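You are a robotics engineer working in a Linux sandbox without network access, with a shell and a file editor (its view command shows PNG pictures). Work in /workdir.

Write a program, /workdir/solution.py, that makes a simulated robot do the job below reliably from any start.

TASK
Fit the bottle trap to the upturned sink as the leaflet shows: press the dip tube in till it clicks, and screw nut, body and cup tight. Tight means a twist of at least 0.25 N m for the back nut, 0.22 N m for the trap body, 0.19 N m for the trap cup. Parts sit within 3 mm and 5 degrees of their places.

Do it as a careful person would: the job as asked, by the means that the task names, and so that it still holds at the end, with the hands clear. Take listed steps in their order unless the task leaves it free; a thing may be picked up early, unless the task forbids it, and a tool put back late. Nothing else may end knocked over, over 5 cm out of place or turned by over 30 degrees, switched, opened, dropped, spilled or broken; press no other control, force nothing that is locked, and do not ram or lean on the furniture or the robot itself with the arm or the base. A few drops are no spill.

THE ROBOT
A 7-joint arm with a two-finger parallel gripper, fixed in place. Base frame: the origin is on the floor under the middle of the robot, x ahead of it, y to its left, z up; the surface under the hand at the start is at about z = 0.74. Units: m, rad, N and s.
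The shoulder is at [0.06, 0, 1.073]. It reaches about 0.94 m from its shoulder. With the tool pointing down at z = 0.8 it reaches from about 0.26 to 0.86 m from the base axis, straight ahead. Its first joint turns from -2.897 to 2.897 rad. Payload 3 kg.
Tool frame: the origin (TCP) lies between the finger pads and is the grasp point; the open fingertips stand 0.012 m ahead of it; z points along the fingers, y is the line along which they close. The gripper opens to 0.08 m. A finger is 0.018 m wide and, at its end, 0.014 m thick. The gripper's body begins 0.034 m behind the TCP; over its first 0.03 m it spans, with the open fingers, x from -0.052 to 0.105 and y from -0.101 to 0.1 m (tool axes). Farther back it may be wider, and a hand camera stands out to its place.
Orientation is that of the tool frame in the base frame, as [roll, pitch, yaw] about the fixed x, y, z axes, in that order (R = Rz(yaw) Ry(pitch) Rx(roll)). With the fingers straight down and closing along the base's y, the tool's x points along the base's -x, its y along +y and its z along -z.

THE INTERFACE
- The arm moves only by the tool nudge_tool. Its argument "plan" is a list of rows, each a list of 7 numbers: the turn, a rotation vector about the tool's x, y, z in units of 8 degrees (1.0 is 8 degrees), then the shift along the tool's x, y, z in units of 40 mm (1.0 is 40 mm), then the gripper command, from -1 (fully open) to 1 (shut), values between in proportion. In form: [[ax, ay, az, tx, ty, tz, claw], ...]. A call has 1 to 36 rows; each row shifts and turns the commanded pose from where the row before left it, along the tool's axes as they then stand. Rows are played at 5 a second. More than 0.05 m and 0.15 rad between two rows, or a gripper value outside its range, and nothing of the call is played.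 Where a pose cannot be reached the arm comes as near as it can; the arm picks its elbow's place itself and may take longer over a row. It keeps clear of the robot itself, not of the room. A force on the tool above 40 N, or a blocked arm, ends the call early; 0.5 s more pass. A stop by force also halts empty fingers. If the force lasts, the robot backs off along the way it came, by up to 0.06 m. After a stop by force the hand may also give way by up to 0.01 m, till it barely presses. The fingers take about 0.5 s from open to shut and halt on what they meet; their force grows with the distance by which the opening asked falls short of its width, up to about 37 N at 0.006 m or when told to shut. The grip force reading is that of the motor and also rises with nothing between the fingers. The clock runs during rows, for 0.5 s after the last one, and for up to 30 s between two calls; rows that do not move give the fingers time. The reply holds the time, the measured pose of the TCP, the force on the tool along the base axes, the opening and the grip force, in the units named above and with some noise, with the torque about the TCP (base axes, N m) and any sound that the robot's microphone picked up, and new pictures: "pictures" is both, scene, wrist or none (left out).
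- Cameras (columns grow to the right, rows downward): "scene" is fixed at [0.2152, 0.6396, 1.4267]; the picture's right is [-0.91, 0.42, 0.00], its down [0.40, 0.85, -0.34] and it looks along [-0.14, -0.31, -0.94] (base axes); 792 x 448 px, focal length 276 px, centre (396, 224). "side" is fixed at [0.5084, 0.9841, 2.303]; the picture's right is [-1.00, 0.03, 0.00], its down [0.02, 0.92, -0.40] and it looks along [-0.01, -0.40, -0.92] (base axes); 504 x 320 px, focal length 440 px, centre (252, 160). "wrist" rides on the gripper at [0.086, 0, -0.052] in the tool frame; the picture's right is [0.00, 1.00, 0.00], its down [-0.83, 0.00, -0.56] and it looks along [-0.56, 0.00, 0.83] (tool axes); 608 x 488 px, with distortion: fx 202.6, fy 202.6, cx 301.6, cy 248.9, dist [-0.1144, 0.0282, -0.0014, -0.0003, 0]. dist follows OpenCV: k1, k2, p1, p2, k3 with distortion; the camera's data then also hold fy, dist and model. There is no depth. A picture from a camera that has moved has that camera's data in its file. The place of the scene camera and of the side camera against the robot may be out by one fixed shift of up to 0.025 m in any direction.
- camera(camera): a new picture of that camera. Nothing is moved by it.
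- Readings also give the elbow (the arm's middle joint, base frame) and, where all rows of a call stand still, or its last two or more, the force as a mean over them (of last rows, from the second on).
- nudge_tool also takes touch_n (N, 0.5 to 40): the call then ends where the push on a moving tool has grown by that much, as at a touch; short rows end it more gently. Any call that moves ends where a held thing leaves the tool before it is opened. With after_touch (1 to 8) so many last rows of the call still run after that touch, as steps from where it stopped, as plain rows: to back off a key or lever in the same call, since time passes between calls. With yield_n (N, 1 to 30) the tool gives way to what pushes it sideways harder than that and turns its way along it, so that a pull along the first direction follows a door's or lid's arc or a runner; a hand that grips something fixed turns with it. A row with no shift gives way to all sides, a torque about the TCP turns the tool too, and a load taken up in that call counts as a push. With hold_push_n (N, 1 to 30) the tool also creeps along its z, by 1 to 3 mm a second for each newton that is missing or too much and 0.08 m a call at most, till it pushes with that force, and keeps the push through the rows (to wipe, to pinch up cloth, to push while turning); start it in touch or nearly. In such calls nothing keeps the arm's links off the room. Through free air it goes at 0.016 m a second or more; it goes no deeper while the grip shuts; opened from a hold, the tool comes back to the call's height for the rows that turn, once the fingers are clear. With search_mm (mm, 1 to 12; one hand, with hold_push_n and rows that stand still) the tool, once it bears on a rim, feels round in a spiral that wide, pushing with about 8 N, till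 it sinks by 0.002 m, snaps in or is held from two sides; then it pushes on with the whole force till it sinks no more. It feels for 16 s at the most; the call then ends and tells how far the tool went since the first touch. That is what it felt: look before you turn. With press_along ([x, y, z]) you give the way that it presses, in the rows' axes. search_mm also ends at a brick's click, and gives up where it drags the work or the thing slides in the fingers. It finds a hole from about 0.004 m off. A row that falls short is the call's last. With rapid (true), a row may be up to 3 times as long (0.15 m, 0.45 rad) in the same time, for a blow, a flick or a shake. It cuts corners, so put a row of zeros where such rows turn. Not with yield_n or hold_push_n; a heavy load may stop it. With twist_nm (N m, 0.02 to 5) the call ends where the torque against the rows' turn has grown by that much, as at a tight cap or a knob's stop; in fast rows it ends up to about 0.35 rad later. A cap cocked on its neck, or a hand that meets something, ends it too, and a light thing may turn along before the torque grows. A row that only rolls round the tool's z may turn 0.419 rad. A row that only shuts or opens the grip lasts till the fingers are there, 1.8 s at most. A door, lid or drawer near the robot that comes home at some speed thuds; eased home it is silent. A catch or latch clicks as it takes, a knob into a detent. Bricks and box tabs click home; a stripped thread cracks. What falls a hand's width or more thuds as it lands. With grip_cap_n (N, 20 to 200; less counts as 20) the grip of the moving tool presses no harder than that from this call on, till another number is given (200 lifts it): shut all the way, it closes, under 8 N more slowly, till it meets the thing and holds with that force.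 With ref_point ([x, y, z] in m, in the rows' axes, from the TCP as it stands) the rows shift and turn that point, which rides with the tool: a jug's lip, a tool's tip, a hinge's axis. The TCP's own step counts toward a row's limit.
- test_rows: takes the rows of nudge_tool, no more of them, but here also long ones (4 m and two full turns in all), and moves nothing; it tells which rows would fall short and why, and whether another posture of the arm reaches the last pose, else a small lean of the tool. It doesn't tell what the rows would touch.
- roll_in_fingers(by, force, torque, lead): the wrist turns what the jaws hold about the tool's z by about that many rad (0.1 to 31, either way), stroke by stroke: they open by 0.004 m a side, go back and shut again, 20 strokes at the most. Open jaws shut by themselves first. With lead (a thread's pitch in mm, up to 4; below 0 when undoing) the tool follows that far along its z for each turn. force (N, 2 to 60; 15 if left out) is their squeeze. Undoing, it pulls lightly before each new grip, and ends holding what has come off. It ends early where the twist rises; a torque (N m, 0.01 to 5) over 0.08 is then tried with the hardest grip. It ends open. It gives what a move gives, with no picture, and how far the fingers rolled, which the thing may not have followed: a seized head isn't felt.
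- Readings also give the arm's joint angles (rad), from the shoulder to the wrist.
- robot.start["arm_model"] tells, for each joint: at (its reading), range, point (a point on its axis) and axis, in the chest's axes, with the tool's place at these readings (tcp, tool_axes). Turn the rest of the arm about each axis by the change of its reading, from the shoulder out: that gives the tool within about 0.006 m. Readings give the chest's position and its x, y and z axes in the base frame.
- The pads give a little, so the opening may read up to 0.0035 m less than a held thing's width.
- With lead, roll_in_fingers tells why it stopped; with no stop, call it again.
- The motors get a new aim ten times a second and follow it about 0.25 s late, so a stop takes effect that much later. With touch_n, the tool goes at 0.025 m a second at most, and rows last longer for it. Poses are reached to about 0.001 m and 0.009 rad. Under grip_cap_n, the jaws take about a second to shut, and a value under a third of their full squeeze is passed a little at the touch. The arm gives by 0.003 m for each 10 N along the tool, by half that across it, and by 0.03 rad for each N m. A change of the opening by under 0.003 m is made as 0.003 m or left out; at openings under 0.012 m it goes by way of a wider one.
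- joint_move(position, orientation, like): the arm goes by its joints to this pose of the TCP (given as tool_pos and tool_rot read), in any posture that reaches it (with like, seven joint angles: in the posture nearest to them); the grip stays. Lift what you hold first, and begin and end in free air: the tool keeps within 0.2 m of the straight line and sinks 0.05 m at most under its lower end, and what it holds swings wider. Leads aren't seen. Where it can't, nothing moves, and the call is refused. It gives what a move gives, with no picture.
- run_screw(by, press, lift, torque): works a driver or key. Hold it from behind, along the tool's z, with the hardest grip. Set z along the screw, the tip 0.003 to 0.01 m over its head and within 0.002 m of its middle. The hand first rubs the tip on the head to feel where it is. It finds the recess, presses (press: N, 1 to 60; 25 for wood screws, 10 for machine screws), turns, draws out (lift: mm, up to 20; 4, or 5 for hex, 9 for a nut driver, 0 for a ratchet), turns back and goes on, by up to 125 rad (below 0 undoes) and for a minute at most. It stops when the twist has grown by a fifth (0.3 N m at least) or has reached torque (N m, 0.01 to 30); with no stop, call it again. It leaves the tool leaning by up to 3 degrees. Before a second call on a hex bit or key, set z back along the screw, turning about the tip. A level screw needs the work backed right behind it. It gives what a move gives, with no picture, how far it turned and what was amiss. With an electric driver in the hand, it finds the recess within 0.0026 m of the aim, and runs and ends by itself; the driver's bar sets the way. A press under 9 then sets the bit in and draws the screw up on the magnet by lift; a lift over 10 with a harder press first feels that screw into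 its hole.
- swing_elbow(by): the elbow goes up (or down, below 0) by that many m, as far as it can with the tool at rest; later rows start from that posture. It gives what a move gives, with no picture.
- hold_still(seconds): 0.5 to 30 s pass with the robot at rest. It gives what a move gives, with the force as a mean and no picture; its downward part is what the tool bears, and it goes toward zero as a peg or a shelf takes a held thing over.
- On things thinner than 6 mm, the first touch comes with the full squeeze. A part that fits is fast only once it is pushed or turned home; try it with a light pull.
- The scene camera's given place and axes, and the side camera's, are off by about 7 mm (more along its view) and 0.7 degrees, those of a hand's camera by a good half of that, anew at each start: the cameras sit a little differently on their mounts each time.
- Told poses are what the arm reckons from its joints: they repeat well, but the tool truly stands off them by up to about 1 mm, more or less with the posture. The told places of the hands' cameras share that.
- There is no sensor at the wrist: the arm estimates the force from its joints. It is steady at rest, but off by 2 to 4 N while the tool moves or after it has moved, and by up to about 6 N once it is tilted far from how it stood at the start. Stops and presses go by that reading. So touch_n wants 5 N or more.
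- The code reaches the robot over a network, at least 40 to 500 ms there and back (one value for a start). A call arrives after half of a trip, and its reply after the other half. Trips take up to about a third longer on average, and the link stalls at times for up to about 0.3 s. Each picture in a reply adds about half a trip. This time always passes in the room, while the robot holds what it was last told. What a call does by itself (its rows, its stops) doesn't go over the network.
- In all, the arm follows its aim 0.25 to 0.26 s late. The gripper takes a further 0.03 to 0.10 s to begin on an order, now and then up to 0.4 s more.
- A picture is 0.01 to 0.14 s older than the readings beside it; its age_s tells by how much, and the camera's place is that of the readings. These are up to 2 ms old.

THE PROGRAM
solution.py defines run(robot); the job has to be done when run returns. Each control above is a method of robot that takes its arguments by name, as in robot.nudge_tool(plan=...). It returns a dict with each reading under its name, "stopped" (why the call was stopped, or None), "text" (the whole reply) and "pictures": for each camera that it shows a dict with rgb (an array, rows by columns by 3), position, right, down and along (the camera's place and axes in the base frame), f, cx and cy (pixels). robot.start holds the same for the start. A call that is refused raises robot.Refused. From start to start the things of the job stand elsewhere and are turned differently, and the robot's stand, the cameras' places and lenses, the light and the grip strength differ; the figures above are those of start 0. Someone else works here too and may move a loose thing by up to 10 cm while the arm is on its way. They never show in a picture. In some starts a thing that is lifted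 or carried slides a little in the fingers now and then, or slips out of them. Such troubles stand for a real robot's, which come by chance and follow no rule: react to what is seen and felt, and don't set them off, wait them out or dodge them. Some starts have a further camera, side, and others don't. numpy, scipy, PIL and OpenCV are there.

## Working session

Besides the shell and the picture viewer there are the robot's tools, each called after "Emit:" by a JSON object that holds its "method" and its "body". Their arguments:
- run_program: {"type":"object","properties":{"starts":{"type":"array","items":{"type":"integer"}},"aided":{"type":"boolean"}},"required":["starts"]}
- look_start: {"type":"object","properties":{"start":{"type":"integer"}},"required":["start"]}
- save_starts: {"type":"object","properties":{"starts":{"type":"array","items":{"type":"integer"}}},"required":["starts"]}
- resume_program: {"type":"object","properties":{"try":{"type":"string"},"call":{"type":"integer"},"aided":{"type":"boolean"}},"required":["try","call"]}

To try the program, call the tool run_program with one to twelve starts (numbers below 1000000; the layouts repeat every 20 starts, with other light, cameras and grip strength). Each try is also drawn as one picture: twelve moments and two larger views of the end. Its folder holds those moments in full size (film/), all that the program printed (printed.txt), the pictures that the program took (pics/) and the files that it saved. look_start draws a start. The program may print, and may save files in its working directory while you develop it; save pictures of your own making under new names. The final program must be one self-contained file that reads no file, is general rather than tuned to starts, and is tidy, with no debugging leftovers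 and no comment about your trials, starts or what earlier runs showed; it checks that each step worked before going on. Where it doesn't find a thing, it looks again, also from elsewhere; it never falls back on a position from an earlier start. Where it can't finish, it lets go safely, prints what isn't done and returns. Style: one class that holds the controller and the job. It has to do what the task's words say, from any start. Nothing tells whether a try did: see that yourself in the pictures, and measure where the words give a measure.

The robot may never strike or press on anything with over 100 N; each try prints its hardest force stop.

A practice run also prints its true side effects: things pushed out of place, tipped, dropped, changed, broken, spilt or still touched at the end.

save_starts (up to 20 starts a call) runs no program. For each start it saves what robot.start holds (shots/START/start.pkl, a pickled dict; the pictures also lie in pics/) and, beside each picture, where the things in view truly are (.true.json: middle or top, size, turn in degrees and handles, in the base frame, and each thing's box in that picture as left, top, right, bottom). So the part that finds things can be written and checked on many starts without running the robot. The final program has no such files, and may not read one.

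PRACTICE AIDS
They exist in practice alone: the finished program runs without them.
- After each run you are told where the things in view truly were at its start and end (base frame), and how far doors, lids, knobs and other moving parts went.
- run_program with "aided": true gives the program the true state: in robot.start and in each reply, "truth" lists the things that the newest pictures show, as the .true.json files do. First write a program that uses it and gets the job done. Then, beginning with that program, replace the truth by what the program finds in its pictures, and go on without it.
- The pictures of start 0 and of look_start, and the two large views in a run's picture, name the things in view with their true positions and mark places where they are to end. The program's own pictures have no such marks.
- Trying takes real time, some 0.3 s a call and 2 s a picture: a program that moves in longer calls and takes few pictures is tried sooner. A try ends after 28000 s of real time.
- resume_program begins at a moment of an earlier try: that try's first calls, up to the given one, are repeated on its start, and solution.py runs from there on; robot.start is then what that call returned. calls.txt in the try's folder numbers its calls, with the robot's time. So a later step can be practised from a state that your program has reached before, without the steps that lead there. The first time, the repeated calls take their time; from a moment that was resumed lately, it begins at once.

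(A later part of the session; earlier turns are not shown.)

```bash
cd /workdir && sed -n 1,520p solution.py
```

```text
"""Fits the bottle trap to the upturned sink, guided by the wrist camera and by touch."""
from contextlib import suppress
from functools import lru_cache
from itertools import product
from types import SimpleNamespace

import cv2
import numpy as np
from scipy import ndimage
from scipy.spatial import ConvexHull
from scipy.spatial.transform import Rotation

MM = 0.001
DEG = np.pi / 180
X, Y, Z = np.eye(3)
TABLE = 0.74
BOARD = 0.752
REACH = 0.92

# Turned parts: closed (radius, height) outlines in mm, the way up in which they are fitted.
OUTLINES = {
    'sink': [(0, 0), (130, 0), (130, 2.6), (115.9, 3), (107.8, 47), (103.7, 59.1), (97.8, 67), (90, 74.5), (75, 80),
             (45, 84), (37, 88), (21, 88), (21, 132.8), (19.8, 134), (16.1, 134), (16.1, 90), (0, 90)],
    'seal': [(23.2, 0), (27.6, 0), (29, 1.5), (29, 3.5), (27.6, 5), (23.2, 5), (21.8, 3.5), (21.8, 1.5)],
    'washer': [(21.7, 0), (28, 0), (28, 3.5), (21.7, 3.5)],
    'nut': [(21.2, 0), (28, 0), (28, 2), (24, 2), (24, 14), (21.2, 14)],
    'gasket': [(11.5, 0), (15.5, 0), (16, 7.5), (20, 7.5), (20, 11), (11.5, 11)],
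    'body': [(21.5, 0), (26.8, 0), (27.5, 1), (27.5, 20), (26.8, 21), (22.5, 21), (22.5, 26), (26.2, 32), (26.2, 79),
             (28.3, 79), (28.3, 82.5), (22.8, 82.5), (22.8, 95), (21.9, 96), (18.7, 96), (18.7, 45), (13.7, 45),
             (13.7, 26), (10, 26), (10, 17), (21.5, 17)],
    'tube': [(10.5, 0), (11.7, 0), (12.6, 2), (12.6, 98), (10.5, 98)],
    'cup': [(23, 0), (29, 0), (29, 21), (27.2, 21), (27.2, 43.5), (25.7, 48.5), (21, 51.5), (16, 53), (0, 53), (0, 50),
            (17, 50), (23, 45)],
}
HEXAGON = [(19, 2), (25.5, 2), (25.5, 14), (19, 14)]
OUTLET = [(13, 20), (16, 20), (16, 39), (20.5, 39), (20.5, 55), (16, 55), (16, 45), (13, 45)]
OUTLET_HEIGHT = 56 * MM
PARTS = ('seal', 'washer', 'nut', 'gasket', 'body', 'tube', 'cup')
RINGS = PARTS[:4]
BOARDS = ('ring board', 'peg board')

# How far a fit may shift and turn a thing that stands on a level.
SLIDING = (0.01, 0.01, 1e-5, 1e-5, 1e-5, 1e-5)
SWIVELLING = (0.01, 0.01, 1e-5, 1e-5, 1e-5, 0.1)

# The agreement with the pictures from which a thing counts as seen, and from which there is no need to look on.
SURE = {'sink': 0.45, 'seal': 0.5, 'washer': 0.5, 'nut': 0.45, 'gasket': 0.5, 'body': 0.3, 'tube': 0.28, 'cup': 0.35}
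CLEAR = {'seal': 0.66, 'washer': 0.66, 'nut': 0.6, 'gasket': 0.66, 'body': 0.4, 'tube': 0.41, 'cup': 0.52}

# Lightness, red and blue tint of each thing (log units), how much these vary, and the radius (mm) of its patch.
LOOKS = {
    'sink': ((-1.6, 0, 0), (0.5, 0.2, 0.2), 12),
    'seal': ((-0.9, 0, 0), (0.3, 0.1, 0.1), 24),
    'washer': ((-0.35, -0.24, 0.35), (0.4, 0.15, 0.18), 24),
    'nut': ((-0.3, 0.17, -0.5), (0.6, 0.12, 0.13), 24),
    'gasket': ((-0.5, 0.75, -0.07), (0.4, 0.25, 0.15), 16),
    'body': ((0.35, -0.01, -0.02), (0.2, 0.07, 0.07), 26),
    'tube': ((-0.2, -0.04, 0.04), (0.18, 0.05, 0.045), 13),
    'cup': ((0.35, -0.01, -0.02), (0.2, 0.07, 0.07), 22),
}

# Width at the grip, opening asked to hold it, and how low on the part the fingers may reach (mm, best first).
GRIPS = {
    'seal': (8.5, 0, (-2.5, 0.8, 2.3)),
    'washer': (56, 50, (-3.5, -1.5, 0.8)),
    'nut': (51, 0, (6.5,)),
    'gasket': (40, 0, (4,)),
    'body': (45.6, 0, (85.5,)),
    'tube': (26, 0, (75,)),
    'cup': (54.6, 0, (25,)),
}

# Height of each part's bottom over the table (mm): where it meets a rim, where it has found its way, and at home.
HEIGHTS = {
    'seal': (134, 134, 88),
    'washer': (134, 98, 93),
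    'nut': (134, 106, 97),
    'gasket': (134, 132.5, 127),
    'body': (138, 130, 121),
    'tube': (217, 149, 147),
    'cup': (217, 212.5, 202.5),
}

# How far off the axis (mm), how tilted (degrees) and how high (mm) a part may be and still be on its way home.
STARTED = {'seal': (11, 60, 170), 'washer': (11, 60, 170), 'nut': (3, 8, 132), 'gasket': (8, 40, 140),
           'body': (3, 8, 136), 'tube': (4, 8, 159), 'cup': (3, 8, 215)}
SEAL_WALL = 24.5 * MM
LAID_ON = ('seal', 'gasket')
THREADED = ('nut', 'body', 'cup')
STROKE = 4 * np.pi / 3
APPROACH = 36 * MM
STILL = (np.zeros(3), np.zeros(3))

# Boxes (mm, tool frame) that hold the gripper's body and its camera.
PALM_BLOCKS = (((-23, -102, -54), (23, 102, -34)), ((-33, -104, -125), (33, 104, -54)),
               ((-53, -25, -100), (-33, 25, -44)), ((64, -23, -85), (106, 23, -34)), ((33, -12, -110), (64, 12, -60)))

# Balls that hold the wrist (tool x and z from the flange, radius) and the forearm (aside, back, radius).
WRIST_BALLS = ((0, -0.02, 0.066), (0, -0.07, 0.066), (0, -0.13, 0.07), (0.055, -0.025, 0.04), (-0.055, -0.025, 0.04))
FOREARM_BALLS = ((0, 0, 0.07), (0.045, 0, 0.07), (0.09, 0, 0.075), (0.085, 0.07, 0.065), (0.075, 0.13, 0.062),
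                 (0.04, 0.19, 0.075), (0, 0.25, 0.075))

# Height and width (mm) at which a lying part may be taken square to its axis.
ACROSS = {
    'nut': ((7, 51), (-1.5, 54)),
    'gasket': ((5.5, 40), (-4.5, 40)),
    'body': ((92.7, 45.6), (10.5, 55)),
    'tube': [(height, 26) for height in (49, 36, 62, 23, 75, 10, 88)],
    'cup': ((33, 54.6), (10.5, 58)),
}

# Slants (degrees from the part's axis) of the grasps by which a part is fitted, and of those that stand it up.
FITTING_SLANTS = {'body': (0,), 'cup': (0,), 'tube': (-63, -68, -58, -73, -53, -48)}
RING_SLANTS = (0, 10, -10, 20, -20, 30, -30)
SKEWS = (0, 20, -20, 35, -35, 50, -50)
RIGHTING_SLANTS = (58, -58, 52, -52, 64, -64, 46, -46, 40, -40, 30, -30, 20, -20, 10, -10)
SIDE_SLANTS = {'across': (90, 80, 100, 70, 110, 60, 120, 50, 130, 140), 'upturned': (180, 170, 160, 150)}

# How far (mm) a slanted grasp on one of the larger parts may stay back from its place.
SETBACKS = {'body': (0, 3, 6), 'tube': (3, 6, 8.5), 'cup': (0, 3, 6)}
DRAG_LEANS = (0, -0.12, 0.12, -0.25, 0.25, -0.5, 0.5, -0.8, 0.8, -1.1)


def unit(v):
    return v / np.maximum(np.linalg.norm(v, axis=-1, keepdims=True), 1e-12)


def turn(vector):
    return Rotation.from_rotvec(vector).as_matrix()


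def turn_of(R):
    return Rotation.from_matrix(R).as_rotvec()


def axes(z, x):
    """The rotation with the given z axis and its x axis as near as may be to x."""
    z = unit(np.asarray(z, float))
    x = unit(x - z * (z @ x))
    return np.column_stack([x, np.cross(z, x), z])


def pose(p=(0, 0, 0), R=np.eye(3)):
    T = np.eye(4)
    T[:3, :3], T[:3, 3] = R, p
    return T


def shifted(T, by):
    return pose(T[:3, 3] + by, T[:3, :3])


def place(T, points):
    return points @ T[:3, :3].T + T[:3, 3]


def local(T, points):
    return (points - T[:3, 3]) @ T[:3, :3]


def heading(angle):
    return np.array([np.cos(angle), np.sin(angle), 0.0])


def bearing(v):
    return np.arctan2(v[1], v[0])


def tilt_of(T):
    return np.arccos(np.clip(T[2, 2], -1, 1))


def level_grid(half, step):
    line = np.arange(-half, half + step / 2, step)
    return np.stack(np.broadcast_arrays(line, line[:, None], 0), -1).reshape(-1, 3)


def sample(image, uv):
    """Interpolated values of an image at an array of (column, row) places."""
    flat = uv.reshape(-1, 2).astype(np.float32)
    rows = np.resize(flat, (-(-len(flat) // 1000), 1000, 2))
    values = cv2.remap(image, rows, None, cv2.INTER_LINEAR)
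    return values.reshape((-1,) + image.shape[2:])[:len(flat)].reshape(uv.shape[:-1] + image.shape[2:])


def lathe(outline, facets=48, frame=np.eye(4)):
    """A solid turned from an outline: its edges (point, tangent, two normals), skin points and distance function."""
    corners = np.array(outline, float) * MM
    sides = np.roll(corners, -1, 0) - corners
    normals = unit(sides[:, ::-1] * [1, -1])
    pitch = 2 * np.pi / facets
    cell = 0.25 * MM if corners.max() < 0.11 else 0.5 * MM
    pad = 10 * MM
    low, high = np.array([-pad, corners[:, 1].min() - pad]), corners.max(0) + pad
    inside = np.zeros(np.ceil((high - low) / cell).astype(int)[::-1] + 1, np.uint8)
    for mirror in (1, -1):
        cv2.fillPoly(inside, [np.round((corners * [mirror, 1] - low) / cell).astype(np.int32)], 1)
    table = (ndimage.distance_transform_edt(1 - inside) - ndimage.distance_transform_edt(inside) + inside) * cell

    def spin(rz, angle):
        return np.stack(np.broadcast_arrays(rz[0] * np.cos(angle), rz[0] * np.sin(angle), rz[1]), -1)

    def distance(points):
        p = local(frame, points)
        r = np.hypot(p[..., 0], p[..., 1])
        if facets < 12:
            r = r * np.cos((np.arctan2(p[..., 1], p[..., 0]) + pitch / 2) % pitch - pitch / 2)
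        rc, zc = np.minimum(r, high[0]), np.clip(p[..., 2], low[1], high[1])
        beyond = np.hypot(r - rc, p[..., 2] - zc)
        near = table[((zc - low[1]) / cell + 0.5).astype(int), ((rc - low[0]) / cell + 0.5).astype(int)]
        return np.where(beyond > 0, np.hypot(r - rc + pad * (r > rc), np.abs(p[..., 2] - zc) + pad * (p[..., 2] != zc)),
                        near).clip(near)

    edges, skin = [], []
    seams = (np.arange(facets) + 0.5) * pitch
    for corner, side, normal, before in zip(corners, sides, normals, np.roll(normals, 1, 0)):
        if corner[0] > 0:
            count = 24 if corners[:, 0].max() < 0.015 else 48 if corner[0] < 0.1 else 144
            around = (np.arange(count) + 0.5) * 2 * np.pi / count
            facing = np.round(around / pitch) * pitch if facets < 12 else around
            edges.append(np.stack([spin((corner[0] / np.cos(around - facing), corner[1]), around),
                                   spin((1, 0), facing + np.pi / 2), spin(before, facing), spin(normal, facing)], 1))
        count = int(np.ceil(np.linalg.norm(side) / (3.5 * MM)))
        for k in range(count):
            r, z = corner + side * (k + 0.5) / count
            if r > 0:
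                points = spin((r / np.cos(pitch / 2), z), seams)
                skin.append(points)
                if abs(side[1]) > 1.9 * MM:
                    edges.append(np.stack([points, spin(unit(side), seams), spin(normal, seams - pitch / 2),
                                           spin(normal, seams + pitch / 2)], 1))
    edges = np.concatenate(edges) @ frame[:3, :3].T
    edges[:, 0] += frame[:3, 3]
    return SimpleNamespace(edges=edges, skin=place(frame, np.concatenate(skin)), distance=distance)


def block(low, high, frame=np.eye(4), spacing=8 * MM):
    """A box between two corners given in mm, described like a turned solid."""
    low, high = np.array(low) * MM, np.array(high) * MM
    centre, half = (low + high) / 2, (high - low) / 2

    def distance(points):
        q = np.abs(local(frame, points) - centre) - half
        return np.linalg.norm(np.maximum(q, 0), axis=-1) + np.minimum(q.max(-1), 0)

    edges = []
    for i in range(3):
        t, u, v = np.roll(np.eye(3), -i, 0)
        count = int(np.ceil(2 * half[i] / spacing))
        edges += [[centre + half * (t * ((2 * k + 1) / count - 1) + a * u + b * v), t, a * u, b * v]
                  for a in (-1, 1) for b in (-1, 1) for k in range(count)]
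    edges = np.array(edges) @ frame[:3, :3].T
    edges[:, 0] += frame[:3, 3]
    grid = np.stack(np.meshgrid(*[np.linspace(-1, 1, int(np.ceil(2 * h / spacing)) + 1) for h in half]), -1)
    skin = centre + half * grid[np.abs(grid).max(-1) == 1]
    return SimpleNamespace(edges=edges, skin=place(frame, skin), distance=distance)


def union(*solids):
    """Several solids as one shape, with the ball that holds it."""
    def distance(points):
        return np.min([solid.distance(points) for solid in solids], 0)

    edges = np.concatenate([solid.edges for solid in solids])
    skin = np.concatenate([solid.skin for solid in solids])
    centre = (skin.min(0) + skin.max(0)) / 2
    return SimpleNamespace(edges=edges[distance(edges[:, 0]) > -0.6 * MM], skin=skin[distance(skin) > -0.6 * MM],
                           distance=distance, centre=centre, radius=np.linalg.norm(skin - centre, axis=1).max())


def squashed(shape, across):
    """A rubber part as the fingers make it: narrower along y."""
    scale = np.array([1, across, 1])
    edges = np.concatenate([shape.edges[:, :1] * scale, unit(shape.edges[:, 1:2] * scale),
                            unit(shape.edges[:, 2:] / scale)], 1)
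    return SimpleNamespace(edges=edges, skin=shape.skin * scale, distance=lambda p: shape.distance(p / scale),
                           centre=shape.centre, radius=shape.radius)


def build_shapes():
    solids = {name: [lathe(outline)] for name, outline in OUTLINES.items()}
    solids['nut'].append(lathe(HEXAGON, facets=6))
    solids['body'].append(lathe(OUTLET, frame=pose(OUTLET_HEIGHT * Z, axes(X, Y))))
    board = block((-130, -145, 0), (130, 145, 12))
    solids['board'] = [board]
    solids['rails'] = [block((x - 4, -20, 12), (x + 4, 50, 20)) for x in (-73, -37, 37, 73)]
    solids['ring board'] = [board] + solids['rails']
    solids['peg board'] = [board, lathe([(0, 12), (9, 12), (9, 42), (0, 42)], frame=pose((-0.07, 0.11, 0)))]
    slope = pose(-96 * MM * Y, turn(-30 * DEG * X))
    props = [block((-205, 3, 10), (205, 30, 295), slope, 20 * MM),
             block((-205, 40, 0), (205, 97, 180), spacing=20 * MM)]
    for prop in props:
        prop.edges = prop.edges[:0]
    solids['leaflet'] = [block((-210, 0, 0), (210, 2, 305), slope, 15 * MM)] + props
    return {name: union(*parts) for name, parts in solids.items()}


@lru_cache(maxsize=64)
def hand_skin(opening):
    """Points on the hand in the tool frame, and the room that each needs."""
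    outline = np.array([(12, -18), (0, -10), (0, 12), (14, 12), (14, -2), (25, -18), (25, -34)])
    side = np.concatenate([np.linspace(a, b, int(np.linalg.norm(b - a) / 4) + 1, endpoint=False)
                           for a, b in zip(outline, outline[1:])]) * MM
    fingers = np.array([(x * MM, way * (opening / 2 + y), z)
                        for way in (-1, 1) for x in (-9, -4.5, 0, 4.5, 9) for y, z in side])
    return np.concatenate([fingers, PALM]), np.r_[np.zeros(len(fingers)), np.full(len(PALM), 3 * MM)]


PROBES = np.array([radius * MM * heading(2 * np.pi * k / count)
                   for radius, count in ((0, 1), (0.9, 6), (1.8, 10), (2.7, 12)) for k in range(count)])
TUBE_FLIP = pose(98 * MM * Z, turn(np.pi * Y))
PALM = np.concatenate([block(low, high, spacing=14 * MM).skin for low, high in PALM_BLOCKS])


class TrapFitter:
    """The controller (pictures, arm and hand) and the job."""

    def __init__(self, robot):
        self.robot = robot
        self.troubles = (RuntimeError, ValueError, LookupError, robot.Refused)
        self.reading = robot.start
        self.aim = self.tool                    # the commanded pose of the tool
        self.opening = self.reading['opening']  # the commanded opening
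        self.sounds = ''
        self.knocks = 0

        self.shapes = build_shapes()
        self.things = {}                        # the poses of what has been found
        self.table_edge = None                  # the straight lines that bound the table
        self.bare_wood = None                   # places on it with nothing near
        self.stacked = []                       # parts that are on the sink, at home or on their way there
        self.fast = set()                       # parts that no longer lift off
        self.done = []

        self.held = None                        # the part in the hand,
        self.load = None                        # its pose in the tool frame
        self.span = 0                           # and its width between the fingers
        self.tried = []                         # tool poses at which parts were taken
        self.dead_ends = []                     # places at which parts could not be taken
        self.chamfers = [None, None]            # how chamfered the tube's bottom and top looked

        camera = robot.start['pictures']['wrist']
        eye = pose(camera['position'], axes(camera['along'], np.array(camera['right'])))
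        self.told_mount = np.linalg.inv(self.tool) @ eye
        self.mount = self.told_mount.copy()

        arm, chest = robot.start['arm_model'], np.array(robot.start['chest position'])
        self.joint_zero = np.array(arm['at'])
        self.joint_low, self.joint_high = np.array(arm['range']).T
        self.joint_points, self.joint_axes = arm['point'] + chest, unit(np.array(arm['axis']))
        self.tool_zero = pose(arm['tcp'] + chest, Rotation.from_matrix(np.array(arm['tool_axes']).T).as_matrix())

    @property
    def tool(self):
        return pose(self.reading['tool_pos'], Rotation.from_euler('xyz', self.reading['tool_rot']).as_matrix())

    @property
    def joints(self):
        return np.array(self.reading['joint angles'])

    # ------------------------------------------------------------------ pictures

    def develop(self, picture):
        """A wrist picture as lightness and two tints (the grey palm being neutral), with the run of its edges."""
        level = picture['rgb'].astype(np.float32) + 12
        split = np.array([[1 / 3, 1, 0], [1 / 3, -1, -1], [1 / 3, 0, 1]], np.float32)
        tint, plain = np.log(level) @ split, level @ split
        smooth = np.dstack([cv2.GaussianBlur(plain[..., 0], (0, 0), 0.6),
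                            1.5 * cv2.GaussianBlur(plain[..., 1:], (0, 0), 1.0)])
        around = cv2.GaussianBlur(plain[..., 0], (0, 0), 10)[..., None]
        du, dv = (cv2.Scharr(smooth, -1, i, 1 - i) / 32 / around for i in (1, 0))
        power = (du * du + dv * dv).sum(-1)
        floor = max(6 * float(np.median(power)), 1e-4)
        grain = np.dstack([(du * du - dv * dv).sum(-1), 2 * (du * dv).sum(-1)]) / (power + floor)[..., None]
        palm = np.median(tint[-40:, 150:-150].reshape(-1, 3), 0)
        tint -= [np.median(tint[:-130, :, 0]), palm[1], palm[2]]
        return SimpleNamespace(tool=self.tool, opening=self.reading['opening'],
                               tint=cv2.GaussianBlur(tint, (0, 0), 0.9), warmth=level[..., 0] - level[..., 2],
                               slopes=np.dstack([du, dv]), floor=np.sqrt(floor),
                               grain=grain, haze=cv2.GaussianBlur(grain, (0, 0), 1.5),
                               lens={key: picture[key] for key in ('f', 'fy', 'cx', 'cy', 'dist')})

    def project(self, view, points):
        p = local(view.tool @ self.mount, points)
        depth = np.maximum(p[..., 2], 1e-3)
        x, y = np.clip(p[..., 0] / depth, -9, 9), np.clip(p[..., 1] / depth, -9, 9)
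        k1, k2, p1, p2, k3 = view.lens['dist']
        r2 = x * x + y * y
        gain = 1 + r2 * (k1 + r2 * (k2 + r2 * k3))
        return np.stack([view.lens['cx'] + view.lens['f'] * (x * gain + 2 * p1 * x * y + p2 * (r2 + 2 * x * x)),
                         view.lens['cy'] + view.lens['fy'] * (y * gain + p1 * (r2 + 2 * y * y) + 2 * p2 * x * y)], -1)

    def in_sight(self, view, points):
        """Which points lie within the picture and are not behind the palm or a finger."""
        uv = self.project(view, points)
        seen = (uv > 6).all(-1) & (uv < np.array(view.tint.shape[1::-1]) - 7).all(-1)
        p, eye = local(view.tool, points), self.mount[:3, 3]
        for x in (11 * MM, 0, -11 * MM):
            share = (eye[0] - x) / np.maximum(eye[0] - p[..., 0], 1e-6)
            hit = eye + (p - eye) * share[..., None]
            out, z = np.abs(hit[..., 1]) - view.opening / 2, hit[..., 2]
            finger = (z < 14 * MM) & (out > -1.5 * MM) & (out < np.interp(z, (-0.018, 0), (0.028, 0.016)))
            seen &= ~((share < 1) & (finger | (z < -26 * MM)))
        return seen

    def gap(self, points, names, within=np.inf, floor=TABLE):
        """The distance of points from the table and from the named things, exact up to `within`."""
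        gap = points[..., 2] - floor
        for name in names:
            shape, p = self.shapes[name], local(self.things[name], points)
            near = np.linalg.norm(p - shape.centre, axis=-1) < shape.radius + within
            if near.any():
                gap[near] = np.minimum(gap[near], shape.distance(p[near]))
        return gap

    def others(self, *names):
        return [name for name in self.things if name not in names]

    def unhidden(self, view, points, hiders, margin=0):
        """Which points are not behind the named things, nor within a margin of them."""
        if not hiders:
            return np.ones(len(points), bool)
        sight = unit((view.tool @ self.mount)[:3, 3] - points)
        rays = points[:, None] + sight[:, None] * np.arange(2, 100, 3)[:, None] * MM
        return self.gap(rays, hiders, margin, -1).min(1) > margin

    def contour(self, view, name, T, hiders=()):
        """The visible outline and creases of a thing at pose T.

        Returns points, tangents, whether each is outline, and how many there would be with nothing in the way.
        """
        shape, eye = self.shapes[name], (view.tool @ self.mount)[:3, 3]
        edges = shape.edges
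        sight = unit(local(T, eye) - edges[:, 0])
        first, second = (edges[:, 2] * sight).sum(1), (edges[:, 3] * sight).sum(1)
        outline = first * second < 0
        keep = outline | ((first > 0) & (second > 0) & ((edges[:, 2] * edges[:, 3]).sum(1) < 0.6))
        edges, sight, outline = edges[keep], sight[keep], outline[keep]
        reach = np.linspace(0.05, 1, 28) ** 1.7 * min(2 * shape.radius, 0.12)
        rays = (edges[:, 0] + 0.3 * MM * (edges[:, 2] + edges[:, 3]))[:, None] + sight[:, None] * reach[:, None]
        points = place(T, edges[:, 0])
        clear = shape.distance(rays).min(1) > -0.1 * MM
        margin = 3 * MM * (name == 'sink' or name in self.done)
        keep = clear & self.in_sight(view, points) & self.unhidden(view, points, hiders, margin)
        return points[keep], edges[keep, 1] @ T[:3, :3].T, outline[keep], clear.sum()

    def trace(self, view, points, tangents):
        """Where contour points fall in a picture, and the contour's normals there."""
        uv = self.project(view, points)
        along = unit(self.project(view, points + 0.1 * MM * tangents) - uv)
        return uv, along[..., ::-1] * [1, -1]

    def agreement(self, grain, uv, normals):
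        """From -1 to 1 for each contour point: how well an edge of the picture runs along it."""
        value = sample(grain, uv)
        return (value[..., 0] * (normals[..., 0] ** 2 - normals[..., 1] ** 2)
                + value[..., 1] * 2 * normals[..., 0] * normals[..., 1])

    def score(self, name, T, views, hiders=(), showing=0.75):
        """The mean agreement of a thing's contour with the pictures, less where under a given share of it shows."""
        total = seen = whole = 0
        for view in views:
            points, tangents, _, count = self.contour(view, name, T, hiders)
            seen, whole = seen + len(points), whole + count
            if len(points):
                total += self.agreement(view.grain, *self.trace(view, points, tangents)).sum()
        return total / max(seen, showing * whole, 30)

    def edge_offsets(self, view, points, tangents, spread):
        """Seeks the picture's edge across each contour point.

        Returns the way (px per m) in which the point moves across its contour, the edge's offset (px) and a weight.
        """
        uv, normals = self.trace(view, points, tangents)
        across = unit(np.cross(points - (view.tool @ self.mount)[:3, 3], tangents))
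        gain = ((self.project(view, points + 0.1 * MM * across) - uv) * normals).sum(1) / (0.1 * MM)
        steps = np.arange(-np.ceil(4 * spread) - 1, np.ceil(4 * spread) + 2) / 2
        line = uv[:, None] + normals[:, None] * steps[:, None]
        du, dv = sample(view.slopes[..., :3], line), sample(view.slopes[..., 3:], line)
        nu, nv = normals[:, 0, None, None], normals[:, 1, None, None]
        slope = np.linalg.norm(du * nu + dv * nv, axis=-1)
        clean = np.maximum(slope ** 2 - ((du * nv - dv * nu) ** 2).sum(-1), 0)
        left, mid, right = slope[:, :-2], slope[:, 1:-1], slope[:, 2:]
        strength = clean[:, 1:-1] / (mid ** 2 + 2 * view.floor ** 2) * ((mid >= left) & (mid > right))
        nearness = np.exp(-0.5 * (steps[1:-1] / spread) ** 2)
        rows, best = np.arange(len(uv)), np.argmax(strength * np.sqrt(mid) * nearness, 1)
        left, mid, right = left[rows, best], mid[rows, best], right[rows, best]
        offset = steps[1:-1][best] + np.clip(0.25 * (right - left) / (2 * mid - left - right + 1e-9), -0.25, 0.25)
        return across * gain[:, None], offset, strength[rows, best]

    def snugness(self, name, T, views, hiders=()):
        """The share of a fitted thing's contour that lies on an edge to within a fraction of a pixel."""
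        shares = [0.0]
        for view in views:
            points, tangents, _, _ = self.contour(view, name, T, hiders)
            if len(points):
                _, offset, weight = self.edge_offsets(view, points, tangents, 1.5)
                shares.extend(weight * np.exp(-0.5 * (offset / 0.4) ** 2))
        return np.mean(shares)

    def fit(self, name, T, views, leeway, hiders=(), spreads=(4, 3, 2, 1.5, 1, 1), calibrate=False):
        """Draws a thing's pose onto the pictures' edges. leeway: how far it may shift and turn along x, y, z."""
        start, centre = T, self.shapes[name].centre
        prior = 1 / np.r_[leeway, [5 * MM] * 3, [0.4 * DEG] * 3][:12 if calibrate else 6]
        for spread in spreads:
            pivot, rows, offsets, weights = place(T, centre), [], [], []
            for view in views:
                points, tangents, outline, _ = self.contour(view, name, T, hiders)
                if len(points):
                    way, offset, weight = self.edge_offsets(view, points, tangents, spread)
                    eye = view.tool @ self.mount
                    rows.append(np.hstack([way, np.cross(points - pivot, way), -way @ eye[:3, :3],
                                           -np.cross(points - eye[:3, 3], way) @ eye[:3, :3]])[:, :len(prior)])
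                    offsets.append(offset)
                    weights.append(weight * np.where(outline, 1, 0.6))
            if not rows:
                break
            rows, offsets, weights = np.concatenate(rows), np.concatenate(offsets), np.concatenate(weights)
            drift = np.linalg.inv(self.told_mount) @ self.mount
            moved = np.r_[pivot - place(start, centre), turn_of(T[:3, :3] @ start[:3, :3].T),
```

Emit:
{"method": "run_program", "body": {"starts": [86,87,88,89,90,91,92,93,94,95,96,97], "aided": false}}

```text
start 86: the program ran to its end; ended at 939 s after 469 calls; force stops 0; side effects: none; picture: runs/058_start86/film.png
truly, at the start (base frame, m): upturned steel sink middle [0.495, 0.426, 0.807], turned 37.0 degrees; rubber seal middle [0.325, 0.63, 0.762], turned -48.0 degrees; plastic washer middle [0.251, 0.712, 0.762], turned -48.0 degrees; stepped gasket middle [0.168, 0.699, 0.757], turned 120.0 degrees; back nut middle [0.221, 0.783, 0.759], turned 131.0 degrees; trap body middle [0.648, 0.167, 0.777], turned -5.0 degrees; dip tube middle [0.885, 0.264, 0.765], turned 37.0 degrees; trap cup middle [0.774, 0.134, 0.778], turned 129.0 degrees
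truly, at the end (base frame, m): upturned steel sink middle [0.495, 0.426, 0.807], turned 38.0 degrees; rubber seal middle [0.495, 0.426, 0.83], turned -128.0 degrees; plastic washer middle [0.494, 0.426, 0.835], turned -47.0 degrees; back nut middle [0.495, 0.426, 0.844], turned -161.0 degrees; trap body middle [0.493, 0.413, 0.909], turned -100.0 degrees; trap cup middle [0.495, 0.426, 0.969], turned 7.0 degrees
seal: fitted
washer: fitted
nut: fitted
gasket: fitted
body: fitted
tube: fitted
cup: fitted

start 87: the program ran to its end; ended at 1035 s after 496 calls; force stops 0; side effects: none; picture: runs/058_start87/film.png
truly, at the start (base frame, m): upturned steel sink middle [0.298, 0.383, 0.807], turned -46.0 degrees; rubber seal middle [0.165, 0.65, 0.762], turned -49.0 degrees; plastic washer middle [0.093, 0.734, 0.762], turned -49.0 degrees; stepped gasket middle [0.154, 0.834, 0.757], turned -139.0 degrees; back nut middle [0.26, 0.758, 0.755], turned 59.0 degrees; trap body middle [0.537, 0.299, 0.777], turned -77.0 degrees; dip tube middle [0.774, 0.214, 0.764], turned -161.0 degrees; trap cup middle [0.687, 0.189, 0.778], turned -137.0 degrees; leaflet middle [0.592, 0.642, 0.873], turned -40.0 degrees
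truly, at the end (base frame, m): upturned steel sink middle [0.298, 0.383, 0.807], turned -43.0 degrees; rubber seal middle [0.298, 0.383, 0.83], turned -109.0 degrees; back nut middle [0.298, 0.383, 0.844], turned -5.0 degrees; trap body middle [0.3, 0.369, 0.909], turned -81.0 degrees; trap cup middle [0.298, 0.383, 0.969], turned 103.0 degrees
seal: fitted
washer: fitted
nut: fitted
gasket: fitted
body: fitted
tube: the held thing left the tool; the commanded pose is now the measured one
tube: fitted
cup: fitted

start 88: the program ran to its end; ended at 958 s after 463 calls; force stops 1, the hardest at 40 N; side effects: none; picture: runs/058_start88/film.png
truly, at the start (base frame, m): upturned steel sink middle [0.473, 0.375, 0.807], turned -44.0 degrees; rubber seal middle [0.3, 0.54, 0.762], turned -47.0 degrees; plastic washer middle [0.226, 0.621, 0.762], turned -47.0 degrees; stepped gasket middle [0.183, 0.512, 0.757], turned 4.0 degrees; back nut middle [0.376, 0.654, 0.758], turned 138.0 degrees; trap body middle [0.643, 0.257, 0.771], turned 77.0 degrees; dip tube middle [0.636, 0.115, 0.765], turned 91.0 degrees; trap cup middle [0.75, 0.106, 0.778], turned 148.0 degrees; parts board middle [0.252, 0.57, 0.75], turned -47.0 degrees
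truly, at the end (base frame, m): upturned steel sink middle [0.473, 0.376, 0.807], turned -44.0 degrees; rubber seal middle [0.473, 0.376, 0.83], turned -131.0 degrees; back nut middle [0.473, 0.376, 0.844], turned -101.0 degrees; trap body middle [0.462, 0.368, 0.909], turned -141.0 degrees; dip tube middle [0.473, 0.376, 0.936], turned -56.0 degrees; trap cup middle [0.473, 0.376, 0.969], turned 23.0 degrees; leaflet middle [0.698, 0.546, 0.873], turned -41.0 degrees
seal: fitted
washer: fitted
nut: fitted
gasket: fitted
body: fitted
tube: the tube is not where it was
tube: fitted
cup: fitted

start 89: the program ran to its end; ended at 937 s after 453 calls; force stops 0; side effects: none; picture: runs/058_start89/film.png
truly, at the start (base frame, m): upturned steel sink middle [0.394, 0.44, 0.807], turned -47.0 degrees; rubber seal middle [0.201, 0.597, 0.762], turned -51.0 degrees; plastic washer middle [0.132, 0.683, 0.762], turned -51.0 degrees; stepped gasket middle [0.182, 0.734, 0.757], turned 54.0 degrees; back nut middle [0.302, 0.634, 0.759], turned -71.0 degrees; trap body middle [0.513, 0.237, 0.775], turned -9.0 degrees; dip tube middle [0.648, 0.248, 0.765], turned 106.0 degrees; trap cup middle [0.767, 0.205, 0.778], turned -17.0 degrees; leaflet middle [0.578, 0.657, 0.873], turned -43.0 degrees
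truly, at the end (base frame, m): upturned steel sink middle [0.394, 0.441, 0.807], turned -46.0 degrees; rubber seal middle [0.395, 0.441, 0.83], turned -121.0 degrees; back nut middle [0.394, 0.441, 0.844], turned -81.0 degrees; trap body middle [0.384, 0.432, 0.909], turned -141.0 degrees; trap cup middle [0.394, 0.441, 0.969], turned -138.0 degrees; leaflet middle [0.578, 0.657, 0.873], turned -43.0 degrees
seal: fitted
washer: fitted
nut: fitted
gasket: fitted
body: fitted
tube: fitted
cup: fitted

start 90: the program ran to its end; ended at 986 s after 468 calls; force stops 0; side effects: none; picture: runs/058_start90/film.png
truly, at the start (base frame, m): upturned steel sink middle [0.46, 0.376, 0.807], turned 136.0 degrees; rubber seal middle [0.255, 0.579, 0.762], turned -41.0 degrees; plastic washer middle [0.172, 0.651, 0.762], turned -41.0 degrees; stepped gasket middle [0.217, 0.759, 0.757], turned -105.0 degrees; back nut middle [0.339, 0.548, 0.756], turned 60.0 degrees; trap body middle [0.499, 0.137, 0.776], turned -155.0 degrees; dip tube middle [0.581, 0.207, 0.764], turned 35.0 degrees; trap cup middle [0.799, 0.16, 0.778], turned -152.0 degrees; parts board middle [0.203, 0.604, 0.75], turned -41.0 degrees; leaflet middle [0.602, 0.625, 0.873], turned -45.0 degrees
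truly, at the end (base frame, m): upturned steel sink middle [0.459, 0.378, 0.807], turned 137.0 degrees; rubber seal middle [0.459, 0.378, 0.83], turned -140.0 degrees; plastic washer middle [0.459, 0.377, 0.835], turned -42.0 degrees; back nut middle [0.459, 0.378, 0.844], turned -102.0 degrees; trap body middle [0.457, 0.364, 0.909], turned -100.0 degrees; trap cup middle [0.459, 0.378, 0.969], turned 89.0 degrees; leaflet middle [0.602, 0.625, 0.873], turned -45.0 degrees
seal: fitted
washer: fitted
nut: fitted
gasket: the gasket is not where it was
gasket: fitted
body: fitted
tube: stopped in row 5: the held thing left the tool; the commanded pose is now the measured one
tube: the held thing left the tool; the commanded pose is now the measured one
tube: fitted
cup: fitted

start 91: the program ran to its end; ended at 898 s after 445 calls; force stops 0; side effects: none; picture: runs/058_start91/film.png
truly, at the start (base frame, m): upturned steel sink middle [0.383, 0.415, 0.807], turned -52.0 degrees; rubber seal middle [0.23, 0.605, 0.762], turned -45.0 degrees; plastic washer middle [0.152, 0.682, 0.762], turned -45.0 degrees; stepped gasket middle [0.098, 0.598, 0.757], turned -86.0 degrees; back nut middle [0.12, 0.77, 0.756], turned -79.0 degrees; trap body middle [0.573, 0.228, 0.777], turned 58.0 degrees; dip tube middle [0.761, 0.121, 0.764], turned -170.0 degrees; trap cup middle [0.68, 0.131, 0.778], turned -115.0 degrees; parts board middle [0.18, 0.633, 0.75], turned -45.0 degrees
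truly, at the end (base frame, m): upturned steel sink middle [0.384, 0.418, 0.807], turned -50.0 degrees; rubber seal middle [0.384, 0.417, 0.83], turned -124.0 degrees; plastic washer middle [0.383, 0.417, 0.835], turned -22.0 degrees; stepped gasket middle [0.384, 0.416, 0.873], turned -47.0 degrees; back nut middle [0.384, 0.418, 0.844], turned -46.0 degrees; trap body middle [0.388, 0.404, 0.909], turned -74.0 degrees; dip tube middle [0.384, 0.418, 0.936], turned -11.0 degrees; trap cup middle [0.384, 0.418, 0.97], turned 147.0 degrees; leaflet middle [0.648, 0.561, 0.873], turned -48.0 degrees
seal: fitted
washer: fitted
nut: fitted
gasket: fitted
body: fitted
tube: fitted
cup: fitted

start 92: the program ran to its end; ended at 958 s after 471 calls; force stops 0; side effects: none; picture: runs/058_start92/film.png
truly, at the start (base frame, m): upturned steel sink middle [0.491, 0.37, 0.807], turned -50.0 degrees; rubber seal middle [0.326, 0.587, 0.762], turned -47.0 degrees; plastic washer middle [0.251, 0.668, 0.762], turned -47.0 degrees; stepped gasket middle [0.251, 0.565, 0.757], turned -8.0 degrees; back nut middle [0.394, 0.684, 0.759], turned 178.0 degrees; trap body middle [0.666, 0.174, 0.777], turned 34.0 degrees; dip tube middle [0.858, 0.29, 0.752], turned -114.0 degrees; trap cup middle [0.774, 0.094, 0.778], turned -13.0 degrees; parts board middle [0.277, 0.617, 0.75], turned -47.0 degrees
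truly, at the end (base frame, m): upturned steel sink middle [0.492, 0.371, 0.807], turned -49.0 degrees; rubber seal middle [0.493, 0.37, 0.83], turned -127.0 degrees; back nut middle [0.492, 0.371, 0.844], turned -44.0 degrees; trap body middle [0.49, 0.357, 0.909], turned -100.0 degrees; trap cup middle [0.492, 0.371, 0.969], turned -132.0 degrees
seal: fitted
washer: fitted
nut: fitted
gasket: fitted
body: fitted
tube: fitted
cup: the cup is not where it was
cup: fitted

start 93: the program ran to its end; ended at 1273 s after 527 calls; force stops 0; side effects: none; picture: runs/058_start93/film.png
truly, at the start (base frame, m): upturned steel sink middle [0.441, 0.226, 0.807], turned -72.0 degrees; rubber seal middle [0.265, 0.466, 0.762], turned -38.0 degrees; plastic washer middle [0.179, 0.534, 0.762], turned -38.0 degrees; stepped gasket middle [0.155, 0.464, 0.757], turned 29.0 degrees; back nut middle [0.346, 0.503, 0.759], turned 29.0 degrees; trap body middle [0.7, 0.087, 0.777], turned -141.0 degrees; dip tube middle [0.61, 0.051, 0.765], turned -96.0 degrees; trap cup middle [0.855, 0.025, 0.778], turned -68.0 degrees; parts board middle [0.213, 0.488, 0.75], turned -38.0 degrees; leaflet middle [0.675, 0.516, 0.873], turned -40.0 degrees
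truly, at the end (base frame, m): upturned steel sink middle [0.442, 0.228, 0.807], turned -71.0 degrees; rubber seal middle [0.443, 0.228, 0.83], turned -158.0 degrees; plastic washer middle [0.441, 0.228, 0.835], turned -37.0 degrees; back nut middle [0.442, 0.228, 0.844], turned -165.0 degrees; trap body middle [0.439, 0.214, 0.909], turned -100.0 degrees; trap cup middle [0.442, 0.228, 0.969], turned 132.0 degrees
seal: fitted
washer: fitted
nut: fitted
gasket: the held thing left the tool; the commanded pose is now the measured one
gasket: there is no free way
putting down: there is no free way
gasket: stopped in row 5: the held thing left the tool; the commanded pose is now the measured one
gasket: stopped in row 3: the held thing left the tool; the commanded pose is now the measured one
gasket: stopped in row 2: the held thing left the tool; the commanded pose is now the measured one
putting down: the held thing left the tool; the commanded pose is now the measured one
gasket: fitted
body: fitted
tube: fitted
cup: fitted

start 94: the program ran to its end; ended at 1234 s after 545 calls; force stops 1, the hardest at 47 N; side effects: none; picture: runs/058_start94/film.png
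truly, at the start (base frame, m): upturned steel sink middle [0.46, -0.121, 0.807], turned -85.0 degrees; rubber seal middle [0.497, 0.153, 0.762], turned -88.0 degrees; plastic washer middle [0.493, 0.263, 0.762], turned -88.0 degrees; stepped gasket middle [0.416, 0.218, 0.757], turned -123.0 degrees; back nut middle [0.621, 0.18, 0.759], turned 76.0 degrees; trap body middle [0.504, -0.321, 0.774], turned -152.0 degrees; dip tube middle [0.63, -0.519, 0.752], turned 5.0 degrees; trap cup middle [0.571, -0.444, 0.778], turned 83.0 degrees; parts board middle [0.461, -0.458, 0.761], turned -89.0 degrees
truly, at the end (base frame, m): upturned steel sink middle [0.463, -0.121, 0.807], turned -84.0 degrees; rubber seal middle [0.462, -0.121, 0.83], turned 177.0 degrees; plastic washer middle [0.462, -0.121, 0.835], turned -88.0 degrees; back nut middle [0.463, -0.121, 0.844], turned -167.0 degrees; trap body middle [0.449, -0.121, 0.909], turned 180.0 degrees; trap cup middle [0.463, -0.121, 0.969], turned -78.0 degrees
seal: fitted
washer: fitted
nut: stopped in row 1: the force on the tool passed its limit at 47 N (the readings are from after the stop); the commanded pose is now the measured one
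nut: fitted
gasket: the gasket is not where it was
gasket: fitted
body: stopped in row 5: the held thing left the tool; the commanded pose is now the measured one
body: fitted
tube: fitted
cup: fitted

start 95: the program ran to its end; ended at 933 s after 476 calls; force stops 2, the hardest at 40 N; side effects: none; picture: runs/058_start95/film.png
truly, at the start (base frame, m): upturned steel sink middle [0.467, -0.064, 0.807], turned -86.0 degrees; rubber seal middle [0.462, 0.198, 0.762], turned -91.0 degrees; plastic washer middle [0.464, 0.308, 0.762], turned -91.0 degrees; stepped gasket middle [0.564, 0.241, 0.757], turned 30.0 degrees; back nut middle [0.508, 0.392, 0.756], turned -24.0 degrees; trap body middle [0.544, -0.331, 0.777], turned -162.0 degrees; dip tube middle [0.525, -0.492, 0.764], turned 78.0 degrees; trap cup middle [0.449, -0.364, 0.778], turned -120.0 degrees; parts board middle [0.482, -0.367, 0.761], turned -92.0 degrees
truly, at the end (base frame, m): upturned steel sink middle [0.469, -0.063, 0.807], turned -86.0 degrees; rubber seal middle [0.469, -0.063, 0.83], turned 167.0 degrees; back nut middle [0.469, -0.063, 0.844], turned 40.0 degrees; trap body middle [0.458, -0.072, 0.909], turned -140.0 degrees; trap cup middle [0.469, -0.063, 0.969], turned 99.0 degrees
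seal: fitted
washer: fitted
nut: fitted
gasket: stopped in row 4: the force on the tool passed its limit at 40 N (the readings are from after the stop); the commanded pose is now the measured one
gasket: fitted
body: fitted
tube: fitted
cup: fitted

start 96: the program ran to its end; ended at 1025 s after 489 calls; force stops 0; side effects: none; picture: runs/058_start96/film.png
truly, at the start (base frame, m): upturned steel sink middle [0.507, 0.326, 0.807], turned -49.0 degrees; rubber seal middle [0.358, 0.528, 0.762], turned -48.0 degrees; plastic washer middle [0.285, 0.611, 0.762], turned -48.0 degrees; stepped gasket middle [0.247, 0.542, 0.757], turned -98.0 degrees; back nut middle [0.459, 0.546, 0.759], turned -61.0 degrees; trap body middle [0.661, 0.193, 0.773], turned -72.0 degrees; dip tube middle [0.667, 0.082, 0.765], turned -81.0 degrees; trap cup middle [0.835, 0.161, 0.778], turned -31.0 degrees; parts board middle [0.759, 0.1, 0.761], turned -41.0 degrees
truly, at the end (base frame, m): upturned steel sink middle [0.508, 0.327, 0.807], turned -48.0 degrees; rubber seal middle [0.507, 0.327, 0.83], turned -132.0 degrees; back nut middle [0.508, 0.327, 0.844], turned 80.0 degrees; trap body middle [0.506, 0.313, 0.909], turned -100.0 degrees; trap cup middle [0.508, 0.327, 0.969], turned -171.0 degrees
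seal: fitted
washer: fitted
nut: fitted
gasket: the gasket is not where it was
gasket: fitted
body: fitted
tube: fitted
cup: fitted

start 97: the program ran to its end; ended at 942 s after 432 calls; force stops 0; side effects: none; picture: runs/058_start97/film.png
truly, at the start (base frame, m): upturned steel sink middle [0.381, 0.417, 0.807], turned -47.0 degrees; rubber seal middle [0.183, 0.589, 0.762], turned -42.0 degrees; plastic washer middle [0.101, 0.662, 0.762], turned -42.0 degrees; stepped gasket middle [0.121, 0.738, 0.757], turned 2.0 degrees; back nut middle [0.281, 0.641, 0.759], turned 124.0 degrees; trap body middle [0.518, 0.182, 0.774], turned 156.0 degrees; dip tube middle [0.616, 0.282, 0.765], turned -72.0 degrees; trap cup middle [0.709, 0.235, 0.778], turned 162.0 degrees; parts board middle [0.645, 0.133, 0.761], turned -41.0 degrees
truly, at the end (base frame, m): upturned steel sink middle [0.381, 0.418, 0.807], turned -46.0 degrees; rubber seal middle [0.381, 0.418, 0.83], turned -121.0 degrees; back nut middle [0.381, 0.418, 0.844], turned -83.0 degrees; trap body middle [0.384, 0.404, 0.909], turned -80.0 degrees; dip tube middle [0.381, 0.418, 0.936], turned -32.0 degrees; trap cup middle [0.381, 0.418, 0.969], turned 47.0 degrees
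seal: fitted
washer: fitted
nut: fitted
gasket: fitted
body: fitted
tube: fitted
cup: fitted
```

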